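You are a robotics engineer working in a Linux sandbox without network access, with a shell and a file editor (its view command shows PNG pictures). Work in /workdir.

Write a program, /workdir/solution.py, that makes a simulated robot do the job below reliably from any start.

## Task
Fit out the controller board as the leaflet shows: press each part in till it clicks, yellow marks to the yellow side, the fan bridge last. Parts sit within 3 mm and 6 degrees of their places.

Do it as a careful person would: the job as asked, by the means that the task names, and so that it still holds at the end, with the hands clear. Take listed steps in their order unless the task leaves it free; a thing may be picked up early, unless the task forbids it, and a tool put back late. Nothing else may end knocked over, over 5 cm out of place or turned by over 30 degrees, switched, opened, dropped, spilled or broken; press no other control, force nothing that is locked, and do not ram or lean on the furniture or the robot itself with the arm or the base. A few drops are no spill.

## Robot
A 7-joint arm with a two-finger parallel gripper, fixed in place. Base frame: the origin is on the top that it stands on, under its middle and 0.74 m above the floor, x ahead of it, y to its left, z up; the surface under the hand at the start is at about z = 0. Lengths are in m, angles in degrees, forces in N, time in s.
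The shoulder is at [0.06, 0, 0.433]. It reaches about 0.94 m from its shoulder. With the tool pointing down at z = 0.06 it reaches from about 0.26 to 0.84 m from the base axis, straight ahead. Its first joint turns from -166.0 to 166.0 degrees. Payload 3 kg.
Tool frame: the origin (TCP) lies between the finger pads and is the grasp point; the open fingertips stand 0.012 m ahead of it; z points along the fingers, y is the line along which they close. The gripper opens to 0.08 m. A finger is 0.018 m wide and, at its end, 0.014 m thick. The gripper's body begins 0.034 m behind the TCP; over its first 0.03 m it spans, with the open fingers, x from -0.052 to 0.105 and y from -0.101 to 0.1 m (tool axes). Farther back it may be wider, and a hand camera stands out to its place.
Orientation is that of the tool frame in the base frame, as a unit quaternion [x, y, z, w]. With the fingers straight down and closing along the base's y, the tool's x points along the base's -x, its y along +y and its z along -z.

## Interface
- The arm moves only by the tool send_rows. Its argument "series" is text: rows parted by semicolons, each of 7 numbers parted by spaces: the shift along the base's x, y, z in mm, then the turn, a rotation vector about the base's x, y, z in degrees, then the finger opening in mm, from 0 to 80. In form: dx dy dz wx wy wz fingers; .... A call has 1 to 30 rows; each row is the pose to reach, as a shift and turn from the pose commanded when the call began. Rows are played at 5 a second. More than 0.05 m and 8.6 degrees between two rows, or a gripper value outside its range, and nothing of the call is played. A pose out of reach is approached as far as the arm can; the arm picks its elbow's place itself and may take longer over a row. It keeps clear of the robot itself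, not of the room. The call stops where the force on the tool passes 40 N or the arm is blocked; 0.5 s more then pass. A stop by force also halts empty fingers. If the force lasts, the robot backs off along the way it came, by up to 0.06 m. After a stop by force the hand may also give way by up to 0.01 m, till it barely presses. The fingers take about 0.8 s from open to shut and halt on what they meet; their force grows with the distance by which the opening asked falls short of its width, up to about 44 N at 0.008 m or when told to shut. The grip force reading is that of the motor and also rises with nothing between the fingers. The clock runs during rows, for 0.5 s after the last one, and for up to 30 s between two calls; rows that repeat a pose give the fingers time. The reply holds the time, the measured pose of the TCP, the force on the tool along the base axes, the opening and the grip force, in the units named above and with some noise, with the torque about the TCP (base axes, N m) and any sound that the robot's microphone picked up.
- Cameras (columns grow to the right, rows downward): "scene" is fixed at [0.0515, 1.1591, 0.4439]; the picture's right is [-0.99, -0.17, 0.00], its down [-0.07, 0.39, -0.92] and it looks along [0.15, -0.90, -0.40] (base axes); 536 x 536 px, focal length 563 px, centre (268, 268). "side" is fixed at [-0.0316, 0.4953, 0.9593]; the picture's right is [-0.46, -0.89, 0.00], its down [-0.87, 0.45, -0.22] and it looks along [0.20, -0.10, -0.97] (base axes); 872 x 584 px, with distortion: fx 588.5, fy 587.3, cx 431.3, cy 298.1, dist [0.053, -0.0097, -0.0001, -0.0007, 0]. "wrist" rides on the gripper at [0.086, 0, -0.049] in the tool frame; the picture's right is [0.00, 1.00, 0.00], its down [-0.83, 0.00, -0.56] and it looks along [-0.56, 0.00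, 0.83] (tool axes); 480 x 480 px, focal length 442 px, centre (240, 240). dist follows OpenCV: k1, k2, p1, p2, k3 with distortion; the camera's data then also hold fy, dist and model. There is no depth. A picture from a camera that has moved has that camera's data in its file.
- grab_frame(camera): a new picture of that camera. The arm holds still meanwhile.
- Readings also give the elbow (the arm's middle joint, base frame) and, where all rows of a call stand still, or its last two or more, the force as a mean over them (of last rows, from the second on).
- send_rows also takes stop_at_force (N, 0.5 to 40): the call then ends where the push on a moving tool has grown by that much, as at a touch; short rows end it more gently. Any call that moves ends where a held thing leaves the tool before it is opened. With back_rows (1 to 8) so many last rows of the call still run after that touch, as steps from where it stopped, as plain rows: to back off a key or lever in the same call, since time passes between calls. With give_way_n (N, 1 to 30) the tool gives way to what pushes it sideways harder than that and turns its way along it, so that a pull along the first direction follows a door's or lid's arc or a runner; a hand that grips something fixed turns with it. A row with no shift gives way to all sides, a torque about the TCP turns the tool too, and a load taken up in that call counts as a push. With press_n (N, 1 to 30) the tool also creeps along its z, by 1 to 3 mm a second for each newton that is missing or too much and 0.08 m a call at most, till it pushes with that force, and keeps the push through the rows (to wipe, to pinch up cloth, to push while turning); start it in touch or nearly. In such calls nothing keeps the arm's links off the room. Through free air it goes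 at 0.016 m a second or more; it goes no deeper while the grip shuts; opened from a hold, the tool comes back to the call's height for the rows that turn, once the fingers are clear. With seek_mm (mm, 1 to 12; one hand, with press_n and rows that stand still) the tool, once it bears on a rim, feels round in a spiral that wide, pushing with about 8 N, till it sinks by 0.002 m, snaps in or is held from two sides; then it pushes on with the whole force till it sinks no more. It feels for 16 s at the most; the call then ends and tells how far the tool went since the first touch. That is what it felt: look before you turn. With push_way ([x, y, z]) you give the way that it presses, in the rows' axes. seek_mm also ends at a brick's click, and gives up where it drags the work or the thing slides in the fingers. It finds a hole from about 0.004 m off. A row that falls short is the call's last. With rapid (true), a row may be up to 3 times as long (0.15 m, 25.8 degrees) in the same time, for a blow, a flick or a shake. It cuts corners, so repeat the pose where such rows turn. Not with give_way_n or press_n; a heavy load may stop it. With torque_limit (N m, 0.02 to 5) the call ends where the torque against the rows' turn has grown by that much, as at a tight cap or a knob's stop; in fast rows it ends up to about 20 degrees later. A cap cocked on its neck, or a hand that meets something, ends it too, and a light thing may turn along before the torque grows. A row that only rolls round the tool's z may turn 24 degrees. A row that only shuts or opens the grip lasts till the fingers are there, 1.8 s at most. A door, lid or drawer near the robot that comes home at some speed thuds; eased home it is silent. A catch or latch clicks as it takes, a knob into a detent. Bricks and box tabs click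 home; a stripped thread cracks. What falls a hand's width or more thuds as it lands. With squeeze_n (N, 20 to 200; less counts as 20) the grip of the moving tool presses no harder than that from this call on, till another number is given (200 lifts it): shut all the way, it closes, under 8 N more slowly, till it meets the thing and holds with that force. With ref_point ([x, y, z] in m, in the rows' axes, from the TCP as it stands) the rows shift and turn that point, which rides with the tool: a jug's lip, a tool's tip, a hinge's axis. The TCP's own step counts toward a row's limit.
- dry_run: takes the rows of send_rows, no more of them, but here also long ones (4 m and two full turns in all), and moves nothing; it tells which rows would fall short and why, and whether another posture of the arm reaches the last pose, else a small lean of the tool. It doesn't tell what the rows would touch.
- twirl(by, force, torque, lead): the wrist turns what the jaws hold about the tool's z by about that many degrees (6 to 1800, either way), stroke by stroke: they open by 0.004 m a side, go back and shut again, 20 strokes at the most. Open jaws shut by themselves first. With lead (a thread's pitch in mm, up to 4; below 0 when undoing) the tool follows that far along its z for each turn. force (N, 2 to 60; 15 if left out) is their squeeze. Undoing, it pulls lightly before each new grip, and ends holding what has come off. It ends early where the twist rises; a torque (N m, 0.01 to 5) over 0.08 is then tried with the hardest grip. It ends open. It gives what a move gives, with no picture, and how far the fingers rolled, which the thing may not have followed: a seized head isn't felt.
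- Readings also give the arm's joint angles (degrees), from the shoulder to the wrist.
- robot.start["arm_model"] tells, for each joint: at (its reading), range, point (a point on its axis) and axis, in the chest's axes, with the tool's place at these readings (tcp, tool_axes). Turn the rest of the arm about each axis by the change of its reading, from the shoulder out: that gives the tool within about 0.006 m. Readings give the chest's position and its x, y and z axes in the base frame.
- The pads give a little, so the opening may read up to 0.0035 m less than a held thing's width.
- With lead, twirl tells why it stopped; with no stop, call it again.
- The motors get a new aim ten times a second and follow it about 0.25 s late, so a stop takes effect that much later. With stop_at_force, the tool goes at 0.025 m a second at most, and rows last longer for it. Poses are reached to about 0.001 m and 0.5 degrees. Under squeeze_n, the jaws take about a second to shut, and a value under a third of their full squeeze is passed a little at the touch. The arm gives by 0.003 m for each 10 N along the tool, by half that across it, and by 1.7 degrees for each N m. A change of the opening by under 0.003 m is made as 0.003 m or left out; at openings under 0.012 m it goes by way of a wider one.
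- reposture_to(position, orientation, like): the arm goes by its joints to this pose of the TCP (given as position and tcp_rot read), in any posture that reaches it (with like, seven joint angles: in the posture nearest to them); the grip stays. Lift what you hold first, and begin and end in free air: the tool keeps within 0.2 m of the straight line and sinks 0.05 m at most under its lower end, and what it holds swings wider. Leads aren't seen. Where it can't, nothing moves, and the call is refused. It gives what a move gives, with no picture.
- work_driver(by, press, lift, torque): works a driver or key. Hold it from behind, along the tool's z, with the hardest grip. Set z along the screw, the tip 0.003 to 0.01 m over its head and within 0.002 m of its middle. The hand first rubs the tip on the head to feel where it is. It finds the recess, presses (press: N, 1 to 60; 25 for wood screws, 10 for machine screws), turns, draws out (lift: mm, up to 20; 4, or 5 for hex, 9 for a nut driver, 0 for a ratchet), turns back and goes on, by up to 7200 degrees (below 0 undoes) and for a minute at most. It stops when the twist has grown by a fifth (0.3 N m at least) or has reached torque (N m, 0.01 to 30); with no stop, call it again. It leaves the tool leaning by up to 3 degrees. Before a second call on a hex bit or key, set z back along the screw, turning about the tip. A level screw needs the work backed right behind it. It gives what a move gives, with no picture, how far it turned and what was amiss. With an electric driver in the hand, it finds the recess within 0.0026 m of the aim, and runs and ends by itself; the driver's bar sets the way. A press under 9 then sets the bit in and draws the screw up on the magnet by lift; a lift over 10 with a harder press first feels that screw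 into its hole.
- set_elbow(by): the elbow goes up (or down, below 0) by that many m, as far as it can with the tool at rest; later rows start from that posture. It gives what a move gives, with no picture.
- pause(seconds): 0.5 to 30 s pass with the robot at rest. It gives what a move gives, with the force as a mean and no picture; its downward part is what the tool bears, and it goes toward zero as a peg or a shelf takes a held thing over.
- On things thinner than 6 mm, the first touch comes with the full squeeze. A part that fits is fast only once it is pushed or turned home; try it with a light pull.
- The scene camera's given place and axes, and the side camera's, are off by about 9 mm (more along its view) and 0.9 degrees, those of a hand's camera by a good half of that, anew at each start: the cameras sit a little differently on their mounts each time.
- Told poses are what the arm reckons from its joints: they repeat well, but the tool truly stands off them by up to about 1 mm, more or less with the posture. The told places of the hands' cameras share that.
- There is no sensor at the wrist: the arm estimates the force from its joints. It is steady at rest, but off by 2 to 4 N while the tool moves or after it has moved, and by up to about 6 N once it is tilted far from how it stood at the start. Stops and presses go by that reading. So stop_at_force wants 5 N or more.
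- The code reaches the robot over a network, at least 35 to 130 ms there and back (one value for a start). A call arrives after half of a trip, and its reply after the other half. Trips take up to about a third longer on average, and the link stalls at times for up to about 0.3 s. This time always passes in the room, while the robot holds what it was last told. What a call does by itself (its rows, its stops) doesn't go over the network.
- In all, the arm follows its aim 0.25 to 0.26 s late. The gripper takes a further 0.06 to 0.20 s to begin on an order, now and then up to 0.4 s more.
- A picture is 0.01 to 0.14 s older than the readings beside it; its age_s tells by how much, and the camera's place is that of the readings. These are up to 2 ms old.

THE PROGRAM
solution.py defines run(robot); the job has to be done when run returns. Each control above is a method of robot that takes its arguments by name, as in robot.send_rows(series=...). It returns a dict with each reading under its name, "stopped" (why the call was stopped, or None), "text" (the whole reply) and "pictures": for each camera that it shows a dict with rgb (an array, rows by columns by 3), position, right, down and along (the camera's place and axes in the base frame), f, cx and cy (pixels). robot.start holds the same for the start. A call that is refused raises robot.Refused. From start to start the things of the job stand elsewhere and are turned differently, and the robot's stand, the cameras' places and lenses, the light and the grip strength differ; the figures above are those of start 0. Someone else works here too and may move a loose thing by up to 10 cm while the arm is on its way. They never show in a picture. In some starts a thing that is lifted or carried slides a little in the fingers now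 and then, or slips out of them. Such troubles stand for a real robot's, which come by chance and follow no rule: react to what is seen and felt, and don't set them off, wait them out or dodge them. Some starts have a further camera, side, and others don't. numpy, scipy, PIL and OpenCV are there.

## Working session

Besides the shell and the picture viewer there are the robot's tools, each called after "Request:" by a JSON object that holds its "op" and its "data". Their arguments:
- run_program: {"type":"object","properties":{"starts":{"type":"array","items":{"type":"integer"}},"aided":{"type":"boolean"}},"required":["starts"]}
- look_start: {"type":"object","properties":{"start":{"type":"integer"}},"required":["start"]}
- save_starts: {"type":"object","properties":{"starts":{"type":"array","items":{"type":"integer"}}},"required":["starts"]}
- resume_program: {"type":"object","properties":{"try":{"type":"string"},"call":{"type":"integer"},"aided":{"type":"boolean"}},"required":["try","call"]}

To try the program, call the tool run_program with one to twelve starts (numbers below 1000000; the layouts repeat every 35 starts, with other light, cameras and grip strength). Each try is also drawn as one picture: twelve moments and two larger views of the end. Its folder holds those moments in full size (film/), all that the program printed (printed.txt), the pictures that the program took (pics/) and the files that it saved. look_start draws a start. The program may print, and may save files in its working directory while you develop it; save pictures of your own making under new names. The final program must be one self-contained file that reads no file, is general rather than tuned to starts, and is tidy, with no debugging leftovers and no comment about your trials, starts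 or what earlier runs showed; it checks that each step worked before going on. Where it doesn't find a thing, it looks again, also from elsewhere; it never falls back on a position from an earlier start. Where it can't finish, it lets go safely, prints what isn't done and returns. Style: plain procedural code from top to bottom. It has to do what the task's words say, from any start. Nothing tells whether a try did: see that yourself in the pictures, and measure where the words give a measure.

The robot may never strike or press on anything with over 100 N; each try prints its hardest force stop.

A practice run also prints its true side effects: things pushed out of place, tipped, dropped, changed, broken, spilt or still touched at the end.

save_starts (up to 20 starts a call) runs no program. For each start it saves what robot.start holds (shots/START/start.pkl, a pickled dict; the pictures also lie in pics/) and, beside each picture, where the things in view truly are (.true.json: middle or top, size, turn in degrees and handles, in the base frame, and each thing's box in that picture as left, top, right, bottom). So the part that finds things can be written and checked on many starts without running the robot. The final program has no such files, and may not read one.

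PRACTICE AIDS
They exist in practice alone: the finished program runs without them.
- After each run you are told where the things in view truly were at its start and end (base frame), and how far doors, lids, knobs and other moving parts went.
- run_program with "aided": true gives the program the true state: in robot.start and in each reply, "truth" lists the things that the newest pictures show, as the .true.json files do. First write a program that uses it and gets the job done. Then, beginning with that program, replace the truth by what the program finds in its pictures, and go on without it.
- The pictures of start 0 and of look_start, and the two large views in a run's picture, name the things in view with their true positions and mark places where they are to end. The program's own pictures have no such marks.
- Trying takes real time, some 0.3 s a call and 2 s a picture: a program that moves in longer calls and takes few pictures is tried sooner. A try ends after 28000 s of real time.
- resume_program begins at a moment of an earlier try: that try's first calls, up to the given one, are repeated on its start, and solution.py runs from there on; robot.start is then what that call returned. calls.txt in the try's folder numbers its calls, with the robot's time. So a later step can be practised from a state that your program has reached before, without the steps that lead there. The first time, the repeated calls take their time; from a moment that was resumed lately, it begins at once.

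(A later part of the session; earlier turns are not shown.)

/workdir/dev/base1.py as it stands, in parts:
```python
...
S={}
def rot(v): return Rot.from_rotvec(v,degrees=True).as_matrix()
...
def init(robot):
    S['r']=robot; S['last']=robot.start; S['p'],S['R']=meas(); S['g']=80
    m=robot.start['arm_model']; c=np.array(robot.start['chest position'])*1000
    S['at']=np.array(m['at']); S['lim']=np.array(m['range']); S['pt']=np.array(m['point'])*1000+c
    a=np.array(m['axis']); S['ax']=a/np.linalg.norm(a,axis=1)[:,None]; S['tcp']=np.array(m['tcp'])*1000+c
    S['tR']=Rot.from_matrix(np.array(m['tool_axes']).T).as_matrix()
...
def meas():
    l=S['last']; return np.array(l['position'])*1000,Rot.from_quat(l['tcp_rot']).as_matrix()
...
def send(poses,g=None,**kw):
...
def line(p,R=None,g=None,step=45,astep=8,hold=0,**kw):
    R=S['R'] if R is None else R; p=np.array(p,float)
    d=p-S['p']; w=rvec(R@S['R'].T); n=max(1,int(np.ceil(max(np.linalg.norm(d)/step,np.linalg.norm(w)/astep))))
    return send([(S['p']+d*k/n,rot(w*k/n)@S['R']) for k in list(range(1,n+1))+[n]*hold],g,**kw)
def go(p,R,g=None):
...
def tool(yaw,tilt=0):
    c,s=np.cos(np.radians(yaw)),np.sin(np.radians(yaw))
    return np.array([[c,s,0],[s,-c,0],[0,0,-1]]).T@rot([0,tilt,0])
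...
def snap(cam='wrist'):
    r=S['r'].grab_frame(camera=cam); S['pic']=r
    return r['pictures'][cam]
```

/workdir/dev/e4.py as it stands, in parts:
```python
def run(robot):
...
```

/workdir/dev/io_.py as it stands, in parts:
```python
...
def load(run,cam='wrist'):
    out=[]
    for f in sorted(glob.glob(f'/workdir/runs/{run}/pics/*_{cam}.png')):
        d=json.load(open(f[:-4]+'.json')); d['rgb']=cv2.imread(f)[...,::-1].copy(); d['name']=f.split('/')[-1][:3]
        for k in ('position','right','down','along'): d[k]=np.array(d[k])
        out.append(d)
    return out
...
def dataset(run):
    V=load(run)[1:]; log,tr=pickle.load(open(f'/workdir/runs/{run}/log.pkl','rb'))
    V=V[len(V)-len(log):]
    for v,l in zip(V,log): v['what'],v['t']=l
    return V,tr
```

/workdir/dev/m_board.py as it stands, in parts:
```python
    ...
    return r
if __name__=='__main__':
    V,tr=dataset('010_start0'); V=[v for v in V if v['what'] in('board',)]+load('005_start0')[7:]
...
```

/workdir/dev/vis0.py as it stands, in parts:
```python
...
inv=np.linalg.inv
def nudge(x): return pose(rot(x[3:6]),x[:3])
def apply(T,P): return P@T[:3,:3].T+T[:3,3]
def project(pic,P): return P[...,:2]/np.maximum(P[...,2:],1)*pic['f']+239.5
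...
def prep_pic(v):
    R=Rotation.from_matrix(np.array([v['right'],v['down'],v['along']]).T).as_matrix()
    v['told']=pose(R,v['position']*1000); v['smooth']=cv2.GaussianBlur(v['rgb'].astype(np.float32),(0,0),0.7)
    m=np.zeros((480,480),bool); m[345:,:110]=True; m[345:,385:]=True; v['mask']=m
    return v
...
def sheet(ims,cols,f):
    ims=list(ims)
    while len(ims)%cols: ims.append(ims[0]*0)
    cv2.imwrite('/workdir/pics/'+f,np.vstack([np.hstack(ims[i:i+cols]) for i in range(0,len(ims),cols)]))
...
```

View /workdir/start0/pics/000_side.png

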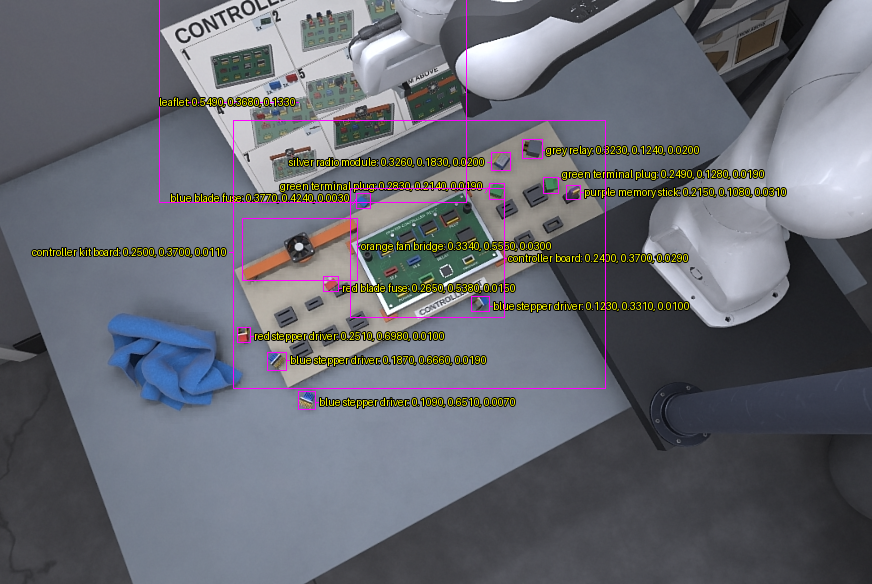

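```bash
cd /workdir; ls pics | head -50; head -40 all.txt; cd dev; python3 -c "
from io_ import *
for r in ('010_start0','010_start29','010_start3'):
    V,tr=dataset(r); print(r,len(V),[ (v['name'],v['what'][:6]) for v in V][::3])
print(tr[3])
"
```

```text
a.png
b.png
side0.png
side1.png
side2.png
--- 0 15
   blue stepper driver [0.187, 0.666, 0.019] [0.02, 0.015, 0.022] 113.0 103 [0.009, 0.029] 
   blue stepper driver [0.123, 0.331, 0.01] [0.02, 0.015, 0.022] -85.0 105 [-0.003, 0.022] 
   blue stepper driver [0.109, 0.651, 0.007] [0.02, 0.015, 0.022] 40.0 103 [-0.003, 0.017] 
   red stepper driver [0.251, 0.698, 0.01] [0.02, 0.015, 0.022] 162.0 105 [-0.003, 0.022] 
   red blade fuse [0.265, 0.538, 0.015] [0.019, 0.005, 0.02] -80.0 90 [0.012, 0.017] 
   blue blade fuse [0.377, 0.424, 0.003] [0.019, 0.005, 0.02] -156.0 90 [0.0, 0.005] 
   grey relay [0.323, 0.124, 0.02] [0.023, 0.016, 0.029] -41.0 90 [0.012, 0.028] 
   silver radio module [0.326, 0.183, 0.02] [0.025, 0.022, 0.016] 118.0 0 [0.012, 0.028] 
   green terminal plug [0.283, 0.214, 0.019] [0.021, 0.013, 0.021] -137.0 90 [0.012, 0.025] 
   green terminal plug [0.249, 0.128, 0.019] [0.021, 0.013, 0.021] 162.0 90 [0.012, 0.025] 
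   purple memory stick [0.215, 0.108, 0.031] [0.017, 0.008, 0.036] -90.0 0 [0.014, 0.049] 
   orange fan bridge [0.334, 0.555, 0.03] [0.198, 0.046, 0.032] -90.0 0 [0.014, 0.046] 
   leaflet [0.549, 0.368, 0.133] [0.42, 0.193, 0.265] -90.0 0 [0.0, 0.265] 
   controller board [0.24, 0.37, 0.029] [0.216, 0.14, 0.034] -90.0 0 [0.012, 0.046] 
   controller kit board [0.25, 0.37, 0.011] [0.6, 0.22, 0.022] -90.0 0 [0.0, 0.022] 
--- 1 14
   blue stepper driver [0.603, 0.523, 0.019] [0.02, 0.015, 0.022] 56.0 103 [0.009, 0.029] 
   blue stepper driver [0.568, 0.422, 0.019] [0.02, 0.015, 0.022] 168.0 102 [0.01, 0.029] 
   blue stepper driver [0.384, 0.323, 0.019] [0.02, 0.015, 0.022] 28.0 103 [0.009, 0.029] 
   red stepper driver [0.42, 0.361, 0.019] [0.02, 0.015, 0.022] -63.0 103 [0.009, 0.029] 
   red blade fuse [0.735, 0.326, 0.003] [0.019, 0.005, 0.02] -114.0 90 [0.0, 0.005] 
   blue blade fuse [0.597, 0.198, 0.003] [0.019, 0.005, 0.02] -63.0 90 [0.0, 0.005] 
   grey relay [0.408, 0.065, 0.02] [0.023, 0.016, 0.029] 12.0 90 [0.012, 0.028] 
   silver radio module [0.375, 0.107, 0.02] [0.025, 0.022, 0.016] -109.0 0 [0.012, 0.028] 
   green terminal plug [0.337, 0.077, 0.019] [0.021, 0.013, 0.021] 177.0 90 [0.012, 0.025] 
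   green terminal plug [0.284, 0.042, 0.019] [0.021, 0.013, 0.021] -3.0 90 [0.012, 0.025] 
   purple memory stick [0.264, 0.101, 0.031] [0.017, 0.008, 0.036] -135.0 0 [0.014, 0.049] 
   orange fan bridge [0.664, 0.333, 0.03] [0.198, 0.046, 0.032] -135.0 0 [0.014, 0.046] 
   controller board [0.467, 0.269, 0.029] [0.216, 0.14, 0.034] -135.0 0 [0.012, 0.046] 
   controller kit board [0.474, 0.262, 0.011] [0.6, 0.22, 0.022] -135.0 0 [0.0, 0.022] 
--- 2 15
   blue stepper driver [0.13, 0.626, 0.011] [0.02, 0.015, 0.022] 140.0 180 [0.0, 0.022] 
   blue stepper driver [0.142, 0.419, 0.019] [0.02, 0.015, 0.022] 153.0 103 [0.009, 0.029] 
   blue stepper driver [0.147, 0.694, 0.019] [0.02, 0.015, 0.022] -62.0 103 [0.009, 0.029] 
   red stepper driver [0.337, 0.781, 0.008] [0.02, 0.015, 0.022] -175.0 92 [0.0, 0.016] 
   red blade fuse [0.381, 0.534, 0.003] [0.019, 0.005, 0.02] -51.0 90 [0.0, 0.005] 
   blue blade fuse [0.286, 0.67, 0.015] [0.019, 0.005, 0.02] 25.0 90 [0.012, 0.017] 
   grey relay [0.245, 0.315, 0.03] [0.023, 0.016, 0.029] -90.0 0 [0.015, 0.044] 
   silver radio module [0.287, 0.274, 0.02] [0.025, 0.022, 0.016] 107.0 0 [0.012, 0.028] 
010_start0 47 [('002', 'survey'), ('011', 'board'), ('018', 'board'), ('026', 'holder'), ('033', 'red st'), ('046', 'blue s'), ('053', 'blue s'), ('060', 'orange'), ('068', 'red bl'), ('080', 'blue b'), ('097', 'blue s'), ('109', 'green '), ('118', 'silver'), ('128', 'green '), ('138', 'grey r'), ('150', 'purple')]
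010_start29 47 [('002', 'survey'), ('009', 'board'), ('017', 'board'), ('024', 'holder'), ('032', 'blue s'), ('039', 'orange'), ('048', 'red bl'), ('055', 'blue s'), ('062', 'blue b'), ('072', 'red st'), ('079', 'blue s'), ('086', 'green '), ('094', 'green '), ('106', 'grey r'), ('113', 'purple'), ('122', 'silver')]
010_start3 47 [('002', 'survey'), ('011', 'board'), ('018', 'board'), ('025', 'holder'), ('037', 'blue s'), ('044', 'blue s'), ('051', 'orange'), ('059', 'blue b'), ('066', 'blue s'), ('073', 'red bl'), ('086', 'red st'), ('099', 'grey r'), ('108', 'green '), ('117', 'green '), ('124', 'purple'), ('133', 'silver')]
{'name': 'red stepper driver', 'centre': [0.431, 0.257, 0.01], 'size': [0.02, 0.015, 0.022], 'yaw': -162.0, 'tilt': 105, 'foot_top_z': [-0.003, 0.022]}
```

```bash
cd /workdir/dev; cat > parts_m.py <<'E'
import sys
from vis0 import *
from io_ import dataset
he=np.load('he0.npy')
def crops(run,key,half=60,sc=3):
    V,tr=dataset(run); out=[]
    for v in V:
        if key in v['what']:
            prep_pic(v); c=np.array(v['t']['centre'])*1000
            uv=project(v,apply(inv(v['told']@nudge(he if run.endswith('t0') else np.zeros(6))),c)); o=np.round(uv)-half
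            im=(255*(v['rgb'][...,::-1]/255.)**0.7).astype(np.uint8)
            im=cv2.warpAffine(im,np.float32([[1,0,-o[0]],[0,1,-o[1]]]),(2*half,2*half))
            im=cv2.resize(im,None,fx=sc,fy=sc,interpolation=cv2.INTER_CUBIC)
            cv2.putText(im,run[9:]+' '+v['name']+' t%d'%v['t']['tilt'],(2,12),0,0.45,(0,255,255),1); out.append(im)
    return out
if __name__=='__main__':
    ims=[]
    for r in ('010_start0','010_start29','010_start3'): ims+=crops(r,sys.argv[1],int(sys.argv[2]),float(sys.argv[3]))
    sheet(ims,int(sys.argv[4]),'a.png')
E
python3 parts_m.py stepper 75 1.5 6
```

```text
(no output)
```

View /workdir/pics/a.png

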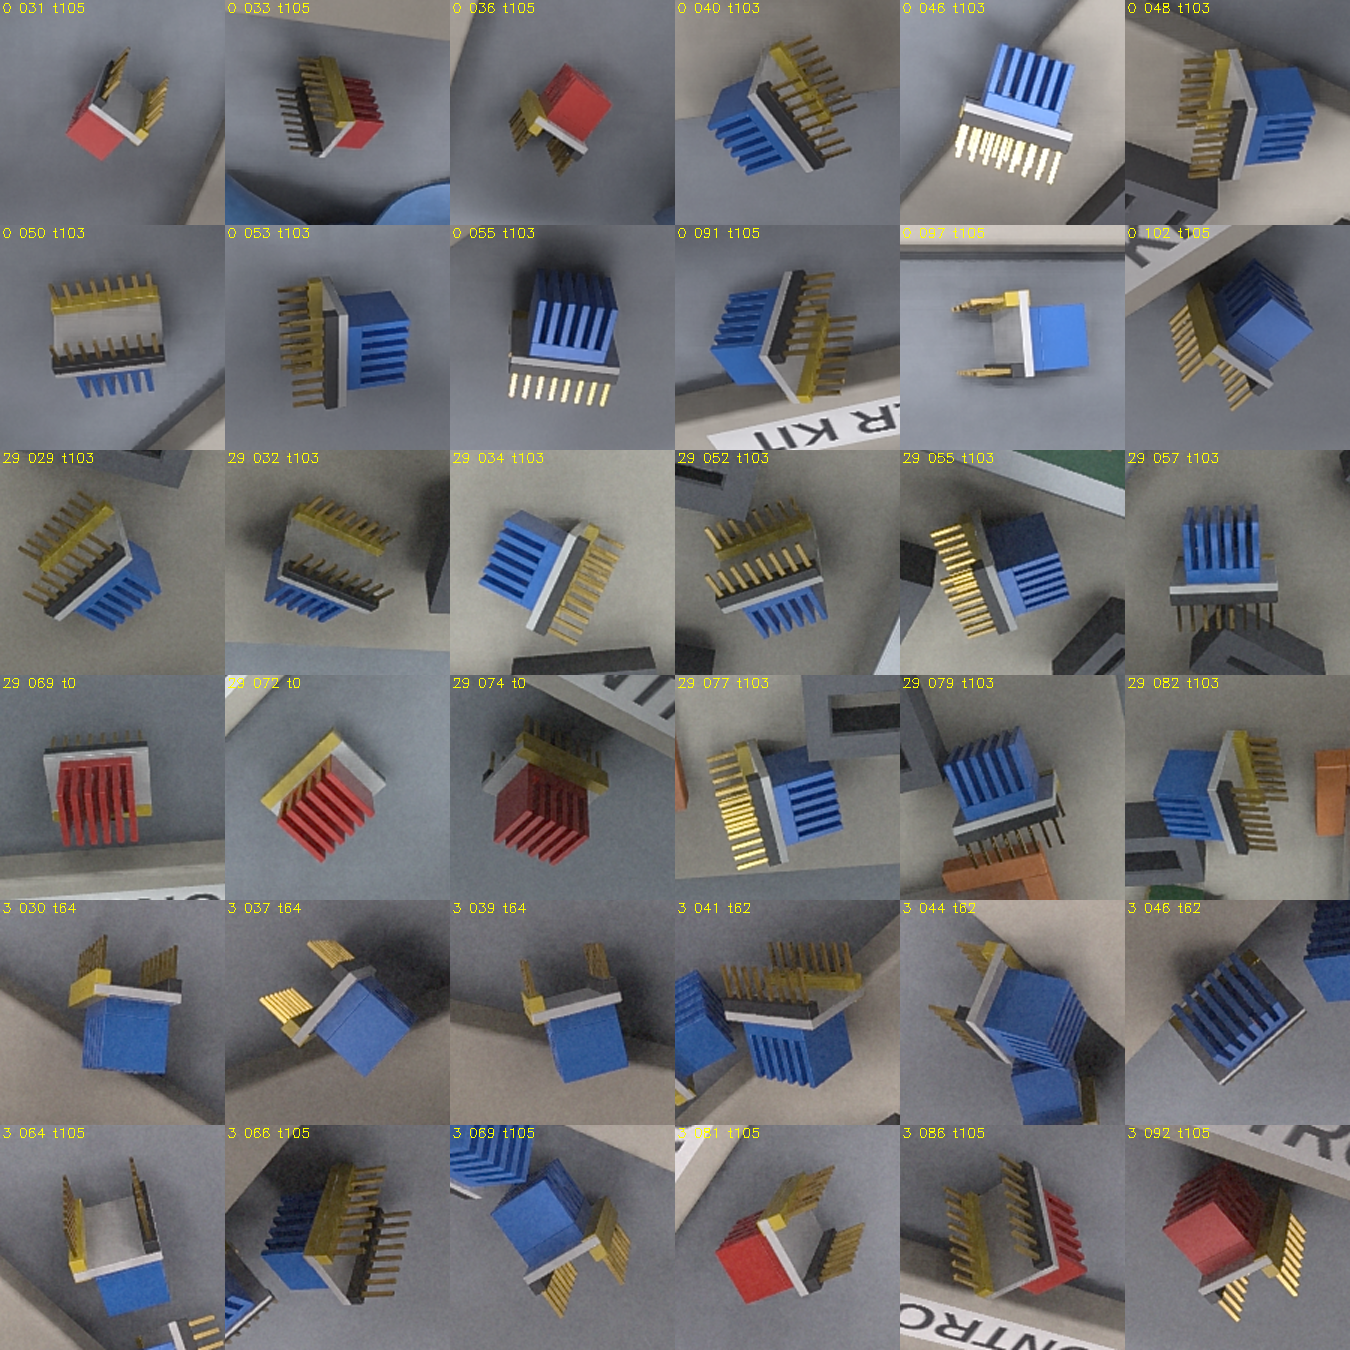

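```bash
cd /workdir/dev; cat > pm2.py <<'E'
from parts_m import *
ims=[]
for k in ('fuse','relay','radio'):
    for r in ('010_start0','010_start29','010_start3'): ims+=crops(r,k,75,1.5)
sheet(ims,6,'a.png')
ims=[]
for k in ('plug','memory'):
    for r in ('010_start0','010_start29','010_start3'): ims+=crops(r,k,75,1.5)
sheet(ims,6,'b.png')
E
python3 pm2.py
```

```text
(no output)
```

View /workdir/pics/a.png

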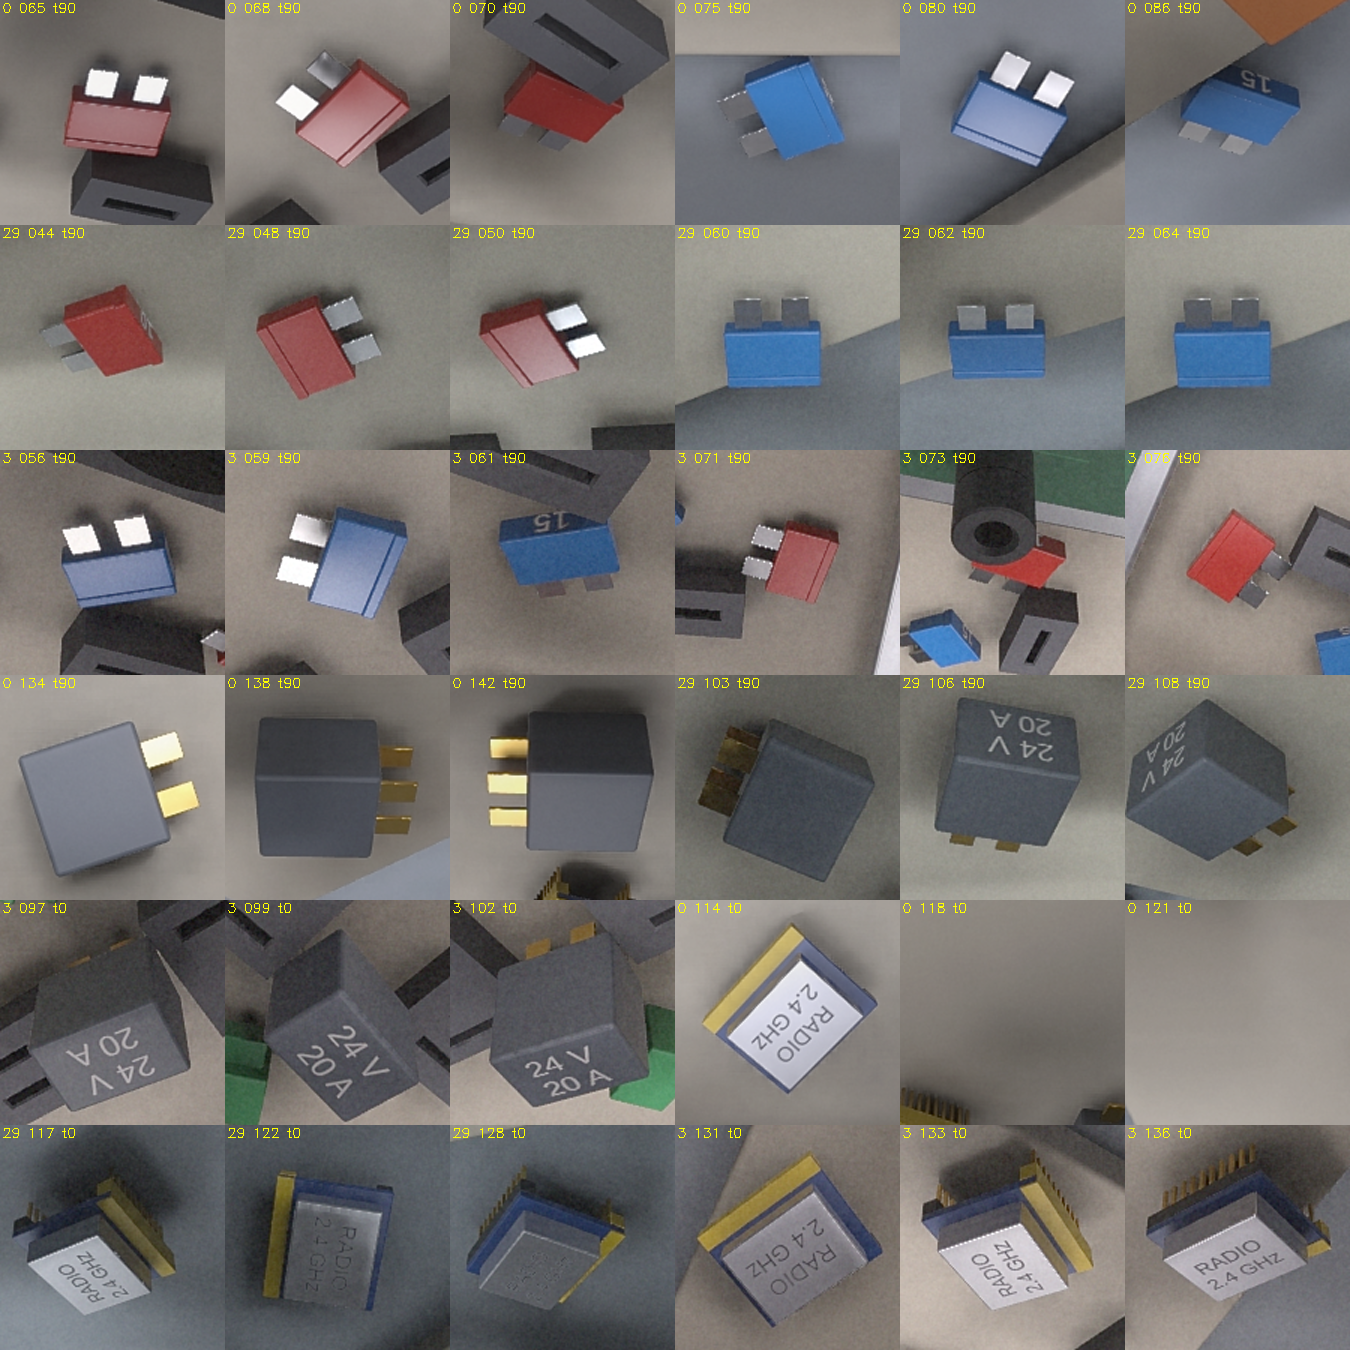

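View /workdir/pics/b.png

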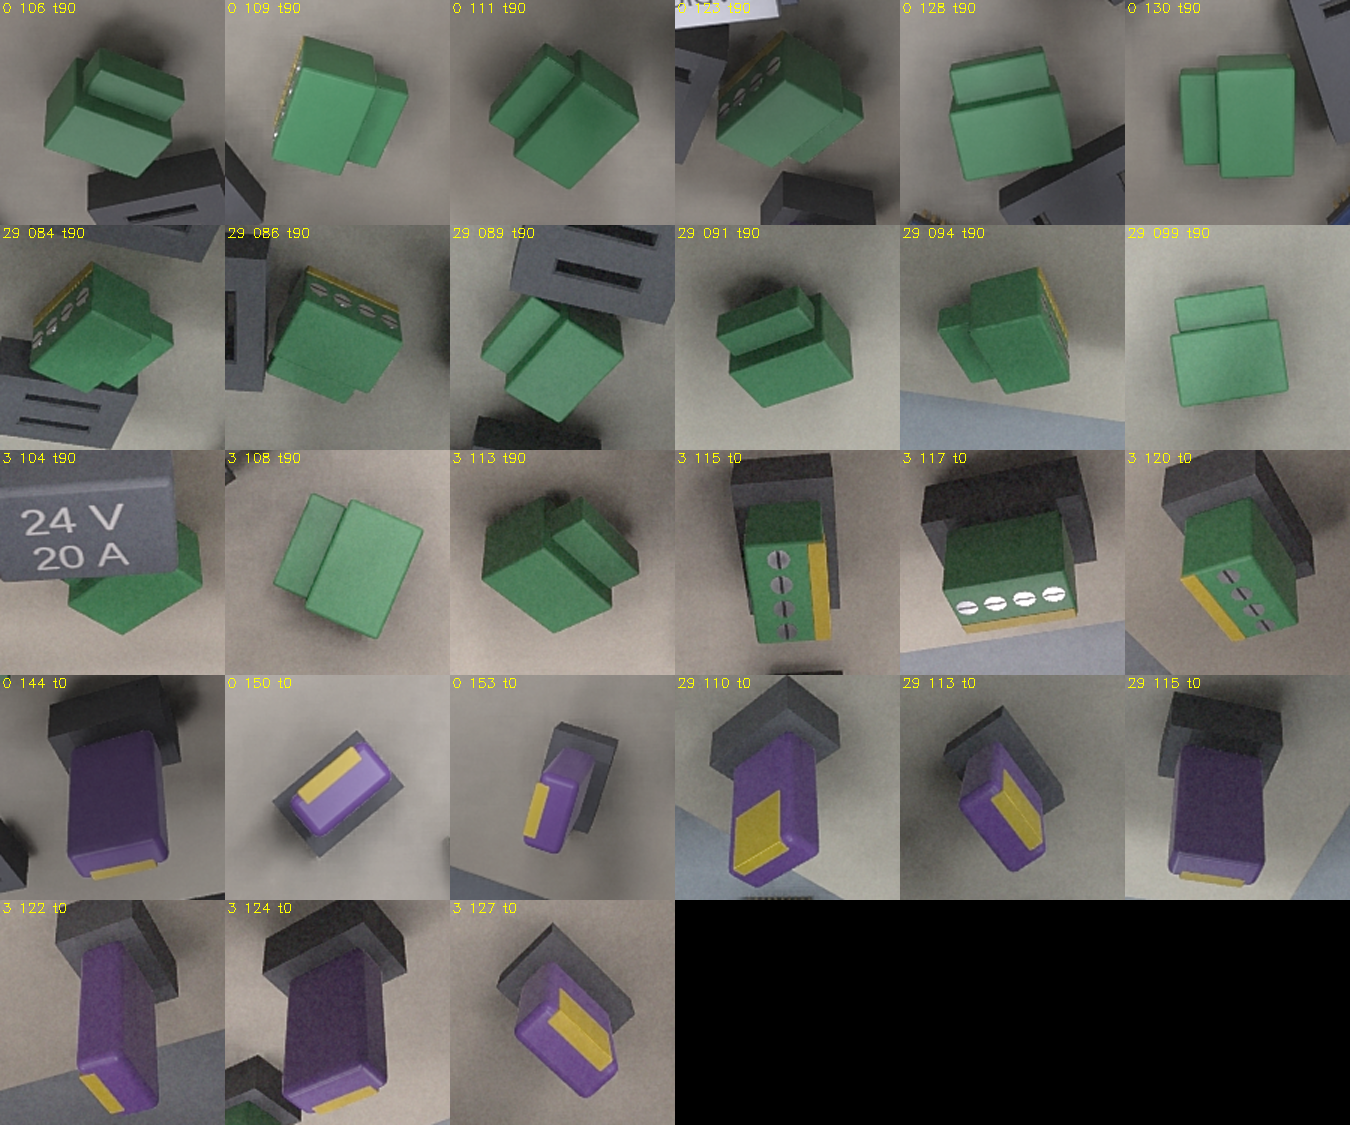

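```bash
cd /workdir/dev; grep -A16 -e '--- 2 ' ../all.txt | tail -11; cat > e5.py <<'E'
def extra(r): return [l for l in r['text'].split('\n') if l.split(':')[0] not in ('time_s','position','tcp_rot','ft_force','torque','gripper_width','grip_force','joint angles','elbow','chest position','chest axes',"joints allow a turn about the tool's z of")]
def say(tag): r=S['last']; print(tag,'t=%.0f'%r['time_s'],meas()[0],r['ft_force'],r['gripper_width'],r['grip_force'],r['stopped'],extra(r))
def grip(g,**kw): send([(S['p'],S['R'])]*2,g,**kw); say('grip')
def run(robot):
    init(robot); tr=robot.start['truth']
    cb=[t for t in tr if t['name']=='controller board'][0]
    B=rot([0,0,cb['yaw']]); o=np.array(cb['centre'])*[1000,1000,0]; by=cb['yaw']
    def get(n): return [t for t in tr if n in t['name']][0]
    for name,u,v,zg,zs,w,dy in (('radio',68,-10,6+1+12,34.6+1+12,25,0),('relay',18,-10,22+20,34.6+20,23,0),('memory',52,-48,22+25,34.6+25,17,0)):
        t=get(name); c=np.array(t['centre'])*1000
        if name=='radio': zg+=12
        k=min((90,-90),key=lambda k:abs((t['yaw']+k-np.degrees(np.arctan2(c[1],c[0]))-215+180)%360-180))
        R=tool(t['yaw']+k); go([c[0],c[1],130],R,w+12); line([c[0],c[1],zg+20]); line([c[0],c[1],zg],stop_at_force=8); say('down'); grip(0); line([c[0],c[1],130]); say('up'); snap()
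        d=o+B@[u,v,0]; go(d+[0,0,130],tool(by+k)); line(d+[0,0,zs+14]); snap(); say('over')
        for dz in (8,7,6,5,4,3,2,1,0,-1,-2,-3,-4,-5,-6,-7):
            r=line(d+[0,0,zs+dz],hold=1); say('dz%d'%dz)
            if r['ft_force'][2]>30 or r['stopped']: break
        snap(); grip(w+8); line(d+[0,0,130]); snap()
    for tilt in (-25,-32,-40,-50):
        go([60,470,120],tool(180,tilt),0); line([60,470,75]); line([60,470,8],step=3,stop_at_force=6); say('tilt%d'%tilt); snap('side'); line([60,470,120])
E
cat base1.py e5.py > ../solution.py
```

```text
   blue blade fuse [0.286, 0.67, 0.015] [0.019, 0.005, 0.02] 25.0 90 [0.012, 0.017] 
   grey relay [0.245, 0.315, 0.03] [0.023, 0.016, 0.029] -90.0 0 [0.015, 0.044] 
   silver radio module [0.287, 0.274, 0.02] [0.025, 0.022, 0.016] 107.0 0 [0.012, 0.028] 
   green terminal plug [0.322, 0.207, 0.019] [0.021, 0.013, 0.021] 60.0 90 [0.012, 0.025] 
   green terminal plug [0.303, 0.154, 0.011] [0.021, 0.013, 0.021] 150.0 90 [0.0, 0.021] 
   purple memory stick [0.215, 0.208, 0.031] [0.017, 0.008, 0.036] -90.0 0 [0.014, 0.049] 
   orange fan bridge [0.334, 0.655, 0.03] [0.198, 0.046, 0.032] -90.0 0 [0.014, 0.046] 
   controller board [0.24, 0.47, 0.029] [0.216, 0.14, 0.034] -90.0 0 [0.012, 0.046] 
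   controller kit board [0.25, 0.47, 0.011] [0.6, 0.22, 0.022] -90.0 0 [0.0, 0.022] 
   leaflet [0.533, 0.477, 0.133] [0.42, 0.193, 0.265] -93.0 0 [0.0, 0.265] 
--- 3 15
```

Request:
{"op": "run_program", "data": {"starts": [2], "aided": true}}

```text
start 2: the program ran to its end; ended at 96 s after 82 calls; force stops 0; side effects: none; picture: runs/011_start2/film.png
truly, at the start (base frame, m): blue stepper driver middle [0.13, 0.626, 0.011], turned 140.0 degrees; blue stepper driver middle [0.142, 0.419, 0.019], turned 153.0 degrees; blue stepper driver middle [0.147, 0.694, 0.019], turned -62.0 degrees; red stepper driver middle [0.337, 0.781, 0.008], turned -175.0 degrees; red blade fuse middle [0.381, 0.534, 0.003], turned -51.0 degrees; blue blade fuse middle [0.286, 0.67, 0.015], turned 25.0 degrees; grey relay middle [0.245, 0.315, 0.03], turned -90.0 degrees; silver radio module middle [0.287, 0.274, 0.02], turned 107.0 degrees; green terminal plug middle [0.322, 0.207, 0.019], turned 60.0 degrees; green terminal plug middle [0.303, 0.154, 0.011], turned 150.0 degrees; purple memory stick middle [0.215, 0.208, 0.031], turned -90.0 degrees; orange fan bridge middle [0.334, 0.655, 0.03], turned -90.0 degrees; controller board middle [0.24, 0.47, 0.029], turned -90.0 degrees; controller kit board middle [0.25, 0.47, 0.011], turned -90.0 degrees; leaflet middle [0.533, 0.477, 0.133], turned -93.0 degrees
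truly, at the end (base frame, m): blue stepper driver middle [0.13, 0.626, 0.011], turned 141.0 degrees; blue stepper driver middle [0.142, 0.42, 0.019], turned 153.0 degrees; blue stepper driver middle [0.148, 0.694, 0.019], turned -62.0 degrees; red stepper driver middle [0.337, 0.781, 0.008], turned -175.0 degrees; red blade fuse middle [0.381, 0.534, 0.003], turned -51.0 degrees; blue blade fuse middle [0.286, 0.67, 0.015], turned 25.0 degrees; grey relay middle [0.23, 0.446, 0.047], turned -90.0 degrees; silver radio module middle [0.232, 0.403, 0.043], turned -90.0 degrees; green terminal plug middle [0.322, 0.207, 0.019], turned 60.0 degrees; green terminal plug middle [0.303, 0.154, 0.011], turned 150.0 degrees; purple memory stick middle [0.192, 0.418, 0.044], turned -90.0 degrees; orange fan bridge middle [0.334, 0.655, 0.03], turned -90.0 degrees; controller board middle [0.24, 0.47, 0.029], turned -90.0 degrees; controller kit board middle [0.25, 0.47, 0.011], turned -90.0 degrees
8] [ 0.    0.13 -0.  ] stopped in row 23: the force on the tool changed by as much as was asked; the commanded pose now lies on the row's line, as far along as the tool got [0.2, -0.4, 1.6] 0.0 28.4 ['stops so far: 1', "stopped in row 23: the force on the tool changed by as much as was asked; the commanded pose now lies on the row's line, as far along as the tool got"]
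tilt-32 t=88 [ 60.7 470.1  14.8] [0.2, -0.4, 1.6] 0.0 28.4 stopped in row 23: the force on the tool changed by as much as was asked; the commanded pose now lies on the row's line, as far along as the tool got ['stops so far: 1', "stopped in row 23: the force on the tool changed by as much as was asked; the commanded pose now lies on the row's line, as far along as the tool got"]
n=3 dt=0.9 t+0.8 [ 60.6 467.8 119.3] [ 0.6 -2.2 -0.7] [-2.35 18.21 -0.61] None [0.1, 0.3, -0.5] 0.0 28.6 ["out of reach, approached as far as the arm can: row 1 (row 1: the arm would meet the robot's body; short by 0.009 m and 6.0 degrees)", 'stops so far: 1']
n=1 dt=0.8 t+0.8 [ 59.9 468.4 103.4] [-0.1 -1.6 28.4] [-0.02  0.    0.11] None [0.6, -1.0, 0.0] 0.0 28.2 ["out of reach, approached as far as the arm can: row 1 (row 1: the arm would meet the robot's body; short by 0.028 m and 0.0 degrees)", 'stops so far: 1']
n=30 dt=2.0 t+1.5 [ 60.2 468.4  95.1] [ 0.21 -1.5  81.14] [0. 0. 0.] None [1.0, -0.9, 0.1] 0.0 29.1 ["out of reach, approached as far as the arm can: row 4 (row 4: the arm would meet the robot's body; short by 0.004 m and 0.0 degrees)", 'stops so far: 1']
tilt-40 t=92 [ 60.2 468.4  95.1] [1.0, -0.9, 0.1] 0.0 29.1 None ["out of reach, approached as far as the arm can: row 4 (row 4: the arm would meet the robot's body; short by 0.004 m and 0.0 degrees)", 'stops so far: 1']
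no ik [ 60. 470. 120.]
n=1 dt=1.2 t+0.8 [ 59.7 470.3 103.4] [-0.3  0.3 28.4] [0. 0. 0.] None [0.3, 0.1, 0.2] 0.0 28.7 ["out of reach, approached as far as the arm can: row 1 (row 1: the arm would meet the robot's body; short by 0.028 m and 0.0 degrees)", 'stops so far: 1']
n=30 dt=2.3 t+1.4 [ 59.9 470.3  94.9] [-0.08  0.28 80.94] [0. 0. 0.] None [0.4, 0.6, 0.6] 0.0 28.4 ["out of reach, approached as far as the arm can: row 4 (row 4: the arm would meet the robot's body; short by 0.004 m and 0.0 degrees)", 'stops so far: 1']
tilt-50 t=95 [ 59.9 470.3  94.9] [0.4, 0.6, 0.6] 0.0 28.4 None ["out of reach, approached as far as the arm can: row 4 (row 4: the arm would meet the robot's body; short by 0.004 m and 0.0 degrees)", 'stops so far: 1']
```

```bash
cd /workdir; cut -c1-230 runs/011_start2/printed.txt | sed "s/'stops so far: [0-9]*'//" | head -75; ls runs/011_start2/pics | grep png
```

```text
down t=4 [287.5 274.   30.7] [1.3, 0.3, 0.7] 0.0368 0.1 None []
grip t=6 [287.5 274.   30.7] [1.5, 0.2, 0.7] 0.024 36.7 None ['mean force: [1.52, 0.26, 0.71]']
up t=7 [286.7 273.7 129.8] [1.7, 1.9, -0.8] 0.024 37.1 None []
over t=13 [230.4 401.6  61.8] [1.0, 0.1, 0.5] 0.024 37.0 None []
dz8 t=15 [230.4 402.3  55.2] [0.1, -0.1, 0.4] 0.024 36.9 None []
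dz7 t=16 [230.5 402.   54.2] [0.0, -0.2, 0.2] 0.024 36.6 None []
dz6 t=17 [230.5 402.1  54.2] [0.1, 0.0, 0.4] 0.024 36.7 None []
dz5 t=18 [230.4 402.3  53.3] [0.3, 0.0, 0.8] 0.024 37.2 None []
dz4 t=19 [230.4 402.3  53.3] [0.2, -1.3, 6.3] 0.024 37.2 None []
dz3 t=20 [230.4 402.4  53.3] [0.1, -2.3, 9.3] 0.024 36.6 None []
n=2 dt=1.5 t+1.0 [230.4 402.4  53.3] [0.4 0.4 3.7] [-0.23  0.    0.23] None [0.2, -2.0, 9.2] 0.024 36.7 []
dz2 t=21 [230.4 402.4  53.3] [0.2, -2.0, 9.2] 0.024 36.7 None []
n=2 dt=1.6 t+1.0 [230.4 402.5  52.8] [0.4 0.5 4.2] [ 0.23 -0.11 -0.11] None [0.8, -2.6, 20.8] 0.024 37.0 []
dz1 t=22 [230.4 402.5  52.8] [0.8, -2.6, 20.8] 0.024 37.0 None []
n=2 dt=1.7 t+1.0 [230.4 402.5  51.3] [0.4 0.5 3.7] [ 0.11 -0.11  0.  ] None [0.8, -6.3, 33.3] 0.024 37.0 []
dz0 t=23 [230.4 402.5  51.3] [0.8, -6.3, 33.3] 0.024 37.0 None []
grip t=24 [230.4 402.5  51.3] [0.7, 0.9, -0.7] 0.0328 0.0 None ['mean force: [0.72, 1.05, -0.39]']
n=2 dt=0.9 t+1.0 [228.5 400.2 118.4] [ -1.5  -1.8 -11.6] [-0.   -0.11  0.11] None [0.7, 0.8, -0.5] 0.0328 0.0 []
down t=34 [245.4 315.3  42. ] [0.6, 0.6, 1.1] 0.0356 0.0 None []
grip t=36 [245.3 315.3  41.9] [0.6, 0.7, 0.9] 0.0224 37.2 None ['mean force: [0.51, 0.72, 0.88]']
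up t=37 [244.6 315.3 129.7] [0.7, 1.2, -0.3] 0.0224 36.9 None []
over t=39 [230.7 452.2  68.5] [1.6, 0.6, -0.2] 0.0224 37.4 None []
dz8 t=40 [230.3 452.1  62.6] [1.0, 0.8, 0.6] 0.0224 36.5 None []
dz7 t=41 [230.6 452.3  61.9] [2.9, 0.8, 1.1] 0.0224 36.9 None []
dz6 t=42 [230.6 452.3  61.4] [1.8, 0.6, 1.7] 0.0224 37.6 None []
dz5 t=43 [230.6 452.4  61. ] [1.4, 0.0, 3.3] 0.0224 37.1 None []
dz4 t=44 [230.8 452.4  60.7] [1.1, -0.8, 5.9] 0.0224 37.2 None []
n=2 dt=1.8 t+1.0 [230.8 452.4  60.7] [0.8 0.4 3.1] [ 0.34 -0.23 -0.34] None [0.7, -2.0, 8.9] 0.0224 37.0 []
dz3 t=45 [230.8 452.4  60.7] [0.7, -2.0, 8.9] 0.0224 37.0 None []
n=2 dt=2.4 t+1.0 [230.7 452.4  60.7] [0.7 0.4 4.1] [ 0.11 -0.    0.  ] None [1.5, -5.2, 18.9] 0.0224 37.3 []
dz2 t=46 [230.7 452.4  60.7] [1.5, -5.2, 18.9] 0.0224 37.3 None []
n=2 dt=2.6 t+1.0 [230.7 452.   60.4] [0.7 0.  4.8] [ 0.23 -0.11 -0.11] None [2.1, -7.4, 30.5] 0.0224 36.8 []
dz1 t=47 [230.7 452.   60.4] [2.1, -7.4, 30.5] 0.0224 36.8 None []
grip t=49 [230.7 451.9  60.4] [1.1, 0.5, 0.5] 0.0312 0.1 None ['mean force: [1.21, 0.48, 0.7]']
n=2 dt=2.1 t+1.0 [228.1 451.1 118.1] [ -1.9  -0.9 -11.9] [-0.46 -0.11 -0.  ] None [1.4, -0.1, -1.1] 0.0312 0.1 []
n=1 dt=1.6 t+1.2 [215.4 208.7  55.1] [0.4 0.7 8.1] [-0.    0.34  0.11] None [0.4, 0.2, 1.7] 0.0284 0.0 ["out of reach, approached as far as the arm can: row 1 (row 1: the arm would meet the robot's body; short by 0.007 m and 0.0 d
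down t=54 [215.4 208.7  55.1] [0.4, 0.2, 1.7] 0.0284 0.0 None ["out of reach, approached as far as the arm can: row 1 (row 1: the arm would meet the robot's body; short by 0.007 m and 0.0 degrees)"]
grip t=56 [215.3 208.5  55.2] [0.7, -1.1, 1.4] 0.016 37.1 None ['mean force: [0.63, -0.8, 1.67]']
up t=57 [214.4 208.4 129.9] [0.4, 1.0, -0.3] 0.016 37.0 None []
over t=60 [191.  417.6  74.7] [-0.8, 1.2, 2.8] 0.016 36.4 None []
n=2 dt=2.4 t+1.2 [191.3 418.1  72.3] [-0.7  0.1  4.7] [-0.11  0.11 -0.34] None [-1.3, -2.4, 14.6] 0.016 36.9 []
dz8 t=61 [191.3 418.1  72.3] [-1.3, -2.4, 14.6] 0.016 36.9 None []
dz7 t=62 [192.2 417.8  67.7] [-2.0, -1.8, 16.2] 0.016 36.9 None ['heard: snap']
dz6 t=63 [192.2 417.9  67.7] [-0.9, -4.0, 18.2] 0.016 37.2 None []
n=2 dt=2.2 t+1.0 [192.2 418.   67.7] [0.2 0.  3.1] [ 0.11 -0.   -0.  ] None [-0.9, -4.9, 20.9] 0.016 36.7 []
dz5 t=64 [192.2 418.   67.7] [-0.9, -4.9, 20.9] 0.016 36.7 None []
n=2 dt=3.1 t+1.0 [192.7 418.1  67.4] [0.7 0.1 3.8] [0. 0. 0.] None [-0.7, -7.9, 31.2] 0.016 36.7 []
dz4 t=65 [192.7 418.1  67.4] [-0.7, -7.9, 31.2] 0.016 36.7 None []
grip t=67 [192.6 417.8  67.8] [0.6, 1.4, 0.7] 0.0248 0.1 None ['mean force: [0.59, 1.29, 0.82]']
n=2 dt=0.9 t+1.0 [191.3 416.6 118.2] [ -0.7  -1.4 -11.8] [-0.   -0.11 -0.  ] None [0.8, 0.7, 1.2] 0.0248 0.0 []
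n=4 dt=1.6 t+2.1 [ 77.5 463.8 119.9] [17.5 -6.2 -0.1] [-2.06  4.25 -0.22] None [0.8, 0.7, -0.6] 0.0 28.8 ["out of reach, approached as far as the arm can: row 4 (row 4: the arm would meet the robot's body; short by 0.019 m and 5.0
n=2 dt=1.3 t+0.8 [ 77.6 462.6 119.8] [17.6 -7.4 44.8] [ 0.    0.02 -0.  ] stopped in row 1: the arm was blocked (arm near the robot's body); the commanded pose is now the measured one [0.6, -0.3, 0.0] 0.0 28.3 [, 
n=8 dt=2.5 t+2.1 [ 60.9 469.6  14.6] [ 0.9 -0.4  6.6] [0. 0. 0.] stopped in row 8: the force on the tool changed by as much as was asked; the commanded pose now lies on the row's line, as far along as the tool got [0.7, 0.0, 0.2] 
tilt-25 t=80 [ 60.9 469.6  14.6] [0.7, 0.0, 0.2] 0.0 28.9 stopped in row 8: the force on the tool changed by as much as was asked; the commanded pose now lies on the row's line, as far along as the tool got [, "st
n=2 dt=0.8 t+0.9 [ 60.2 469.9 119.9] [ 0.2 -0.1 -0.1] [-2.05 11.13 -0.35] None [0.3, 0.6, -0.3] 0.0 28.5 ["out of reach, approached as far as the arm can: row 1 (row 1: the arm would meet the robot's body; short by 0.005 m and 6.0
n=23 dt=5.3 t+5.1 [ 60.7 470.1  14.8] [0.7 0.1 6.8] [ 0.    0.13 -0.  ] stopped in row 23: the force on the tool changed by as much as was asked; the commanded pose now lies on the row's line, as far along as the tool got [0.2, -0
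tilt-32 t=88 [ 60.7 470.1  14.8] [0.2, -0.4, 1.6] 0.0 28.4 stopped in row 23: the force on the tool changed by as much as was asked; the commanded pose now lies on the row's line, as far along as the tool got [, "
n=3 dt=0.9 t+0.8 [ 60.6 467.8 119.3] [ 0.6 -2.2 -0.7] [-2.35 18.21 -0.61] None [0.1, 0.3, -0.5] 0.0 28.6 ["out of reach, approached as far as the arm can: row 1 (row 1: the arm would meet the robot's body; short by 0.009 m and 6.0
n=1 dt=0.8 t+0.8 [ 59.9 468.4 103.4] [-0.1 -1.6 28.4] [-0.02  0.    0.11] None [0.6, -1.0, 0.0] 0.0 28.2 ["out of reach, approached as far as the arm can: row 1 (row 1: the arm would meet the robot's body; short by 0.028 m and 0.0
n=30 dt=2.0 t+1.5 [ 60.2 468.4  95.1] [ 0.21 -1.5  81.14] [0. 0. 0.] None [1.0, -0.9, 0.1] 0.0 29.1 ["out of reach, approached as far as the arm can: row 4 (row 4: the arm would meet the robot's body; short by 0.004 m and 0.0 degr
tilt-40 t=92 [ 60.2 468.4  95.1] [1.0, -0.9, 0.1] 0.0 29.1 None ["out of reach, approached as far as the arm can: row 4 (row 4: the arm would meet the robot's body; short by 0.004 m and 0.0 degrees)", ]
no ik [ 60. 470. 120.]
n=1 dt=1.2 t+0.8 [ 59.7 470.3 103.4] [-0.3  0.3 28.4] [0. 0. 0.] None [0.3, 0.1, 0.2] 0.0 28.7 ["out of reach, approached as far as the arm can: row 1 (row 1: the arm would meet the robot's body; short by 0.028 m and 0.0 degrees)"
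n=30 dt=2.3 t+1.4 [ 59.9 470.3  94.9] [-0.08  0.28 80.94] [0. 0. 0.] None [0.4, 0.6, 0.6] 0.0 28.4 ["out of reach, approached as far as the arm can: row 4 (row 4: the arm would meet the robot's body; short by 0.004 m and 0.0 degre
tilt-50 t=95 [ 59.9 470.3  94.9] [0.4, 0.6, 0.6] 0.0 28.4 None ["out of reach, approached as far as the arm can: row 4 (row 4: the arm would meet the robot's body; short by 0.004 m and 0.0 degrees)", ]
000_scene.png
000_side.png
000_wrist.png
007_wrist.png
011_wrist.png
023_wrist.png
026_wrist.png
035_wrist.png
038_wrist.png
048_wrist.png
052_wrist.png
059_wrist.png
063_wrist.png
070_wrist.png
073_wrist.png
080_side.png
087_side.png
092_side.png
097_side.png
```

```bash
cd /workdir; python3 -c "
import cv2,numpy as np
f='runs/011_start2/pics/'
a=[cv2.imread(f+n+'_side.png')[0:584,100:772] for n in ('087','097')]
b=[cv2.resize(cv2.imread(f+n+'_wrist.png'),(448,448)) for n in ('011','023','038','048','063','070')]
cv2.imwrite('pics/a.png',np.vstack([np.hstack(a),np.hstack(b[:3]),np.hstack(b[3:])]))"; cat runs/011_start2/calls.txt | sed -n '75,100p' | cut -c1-150
```

```text
75 90.5 s send_rows
76 92.0 s send_rows
77 92.1 s grab_frame
78 92.9 s send_rows
79 93.7 s send_rows
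80 95.1 s send_rows
81 95.3 s grab_frame
82 96.1 s send_rows
```

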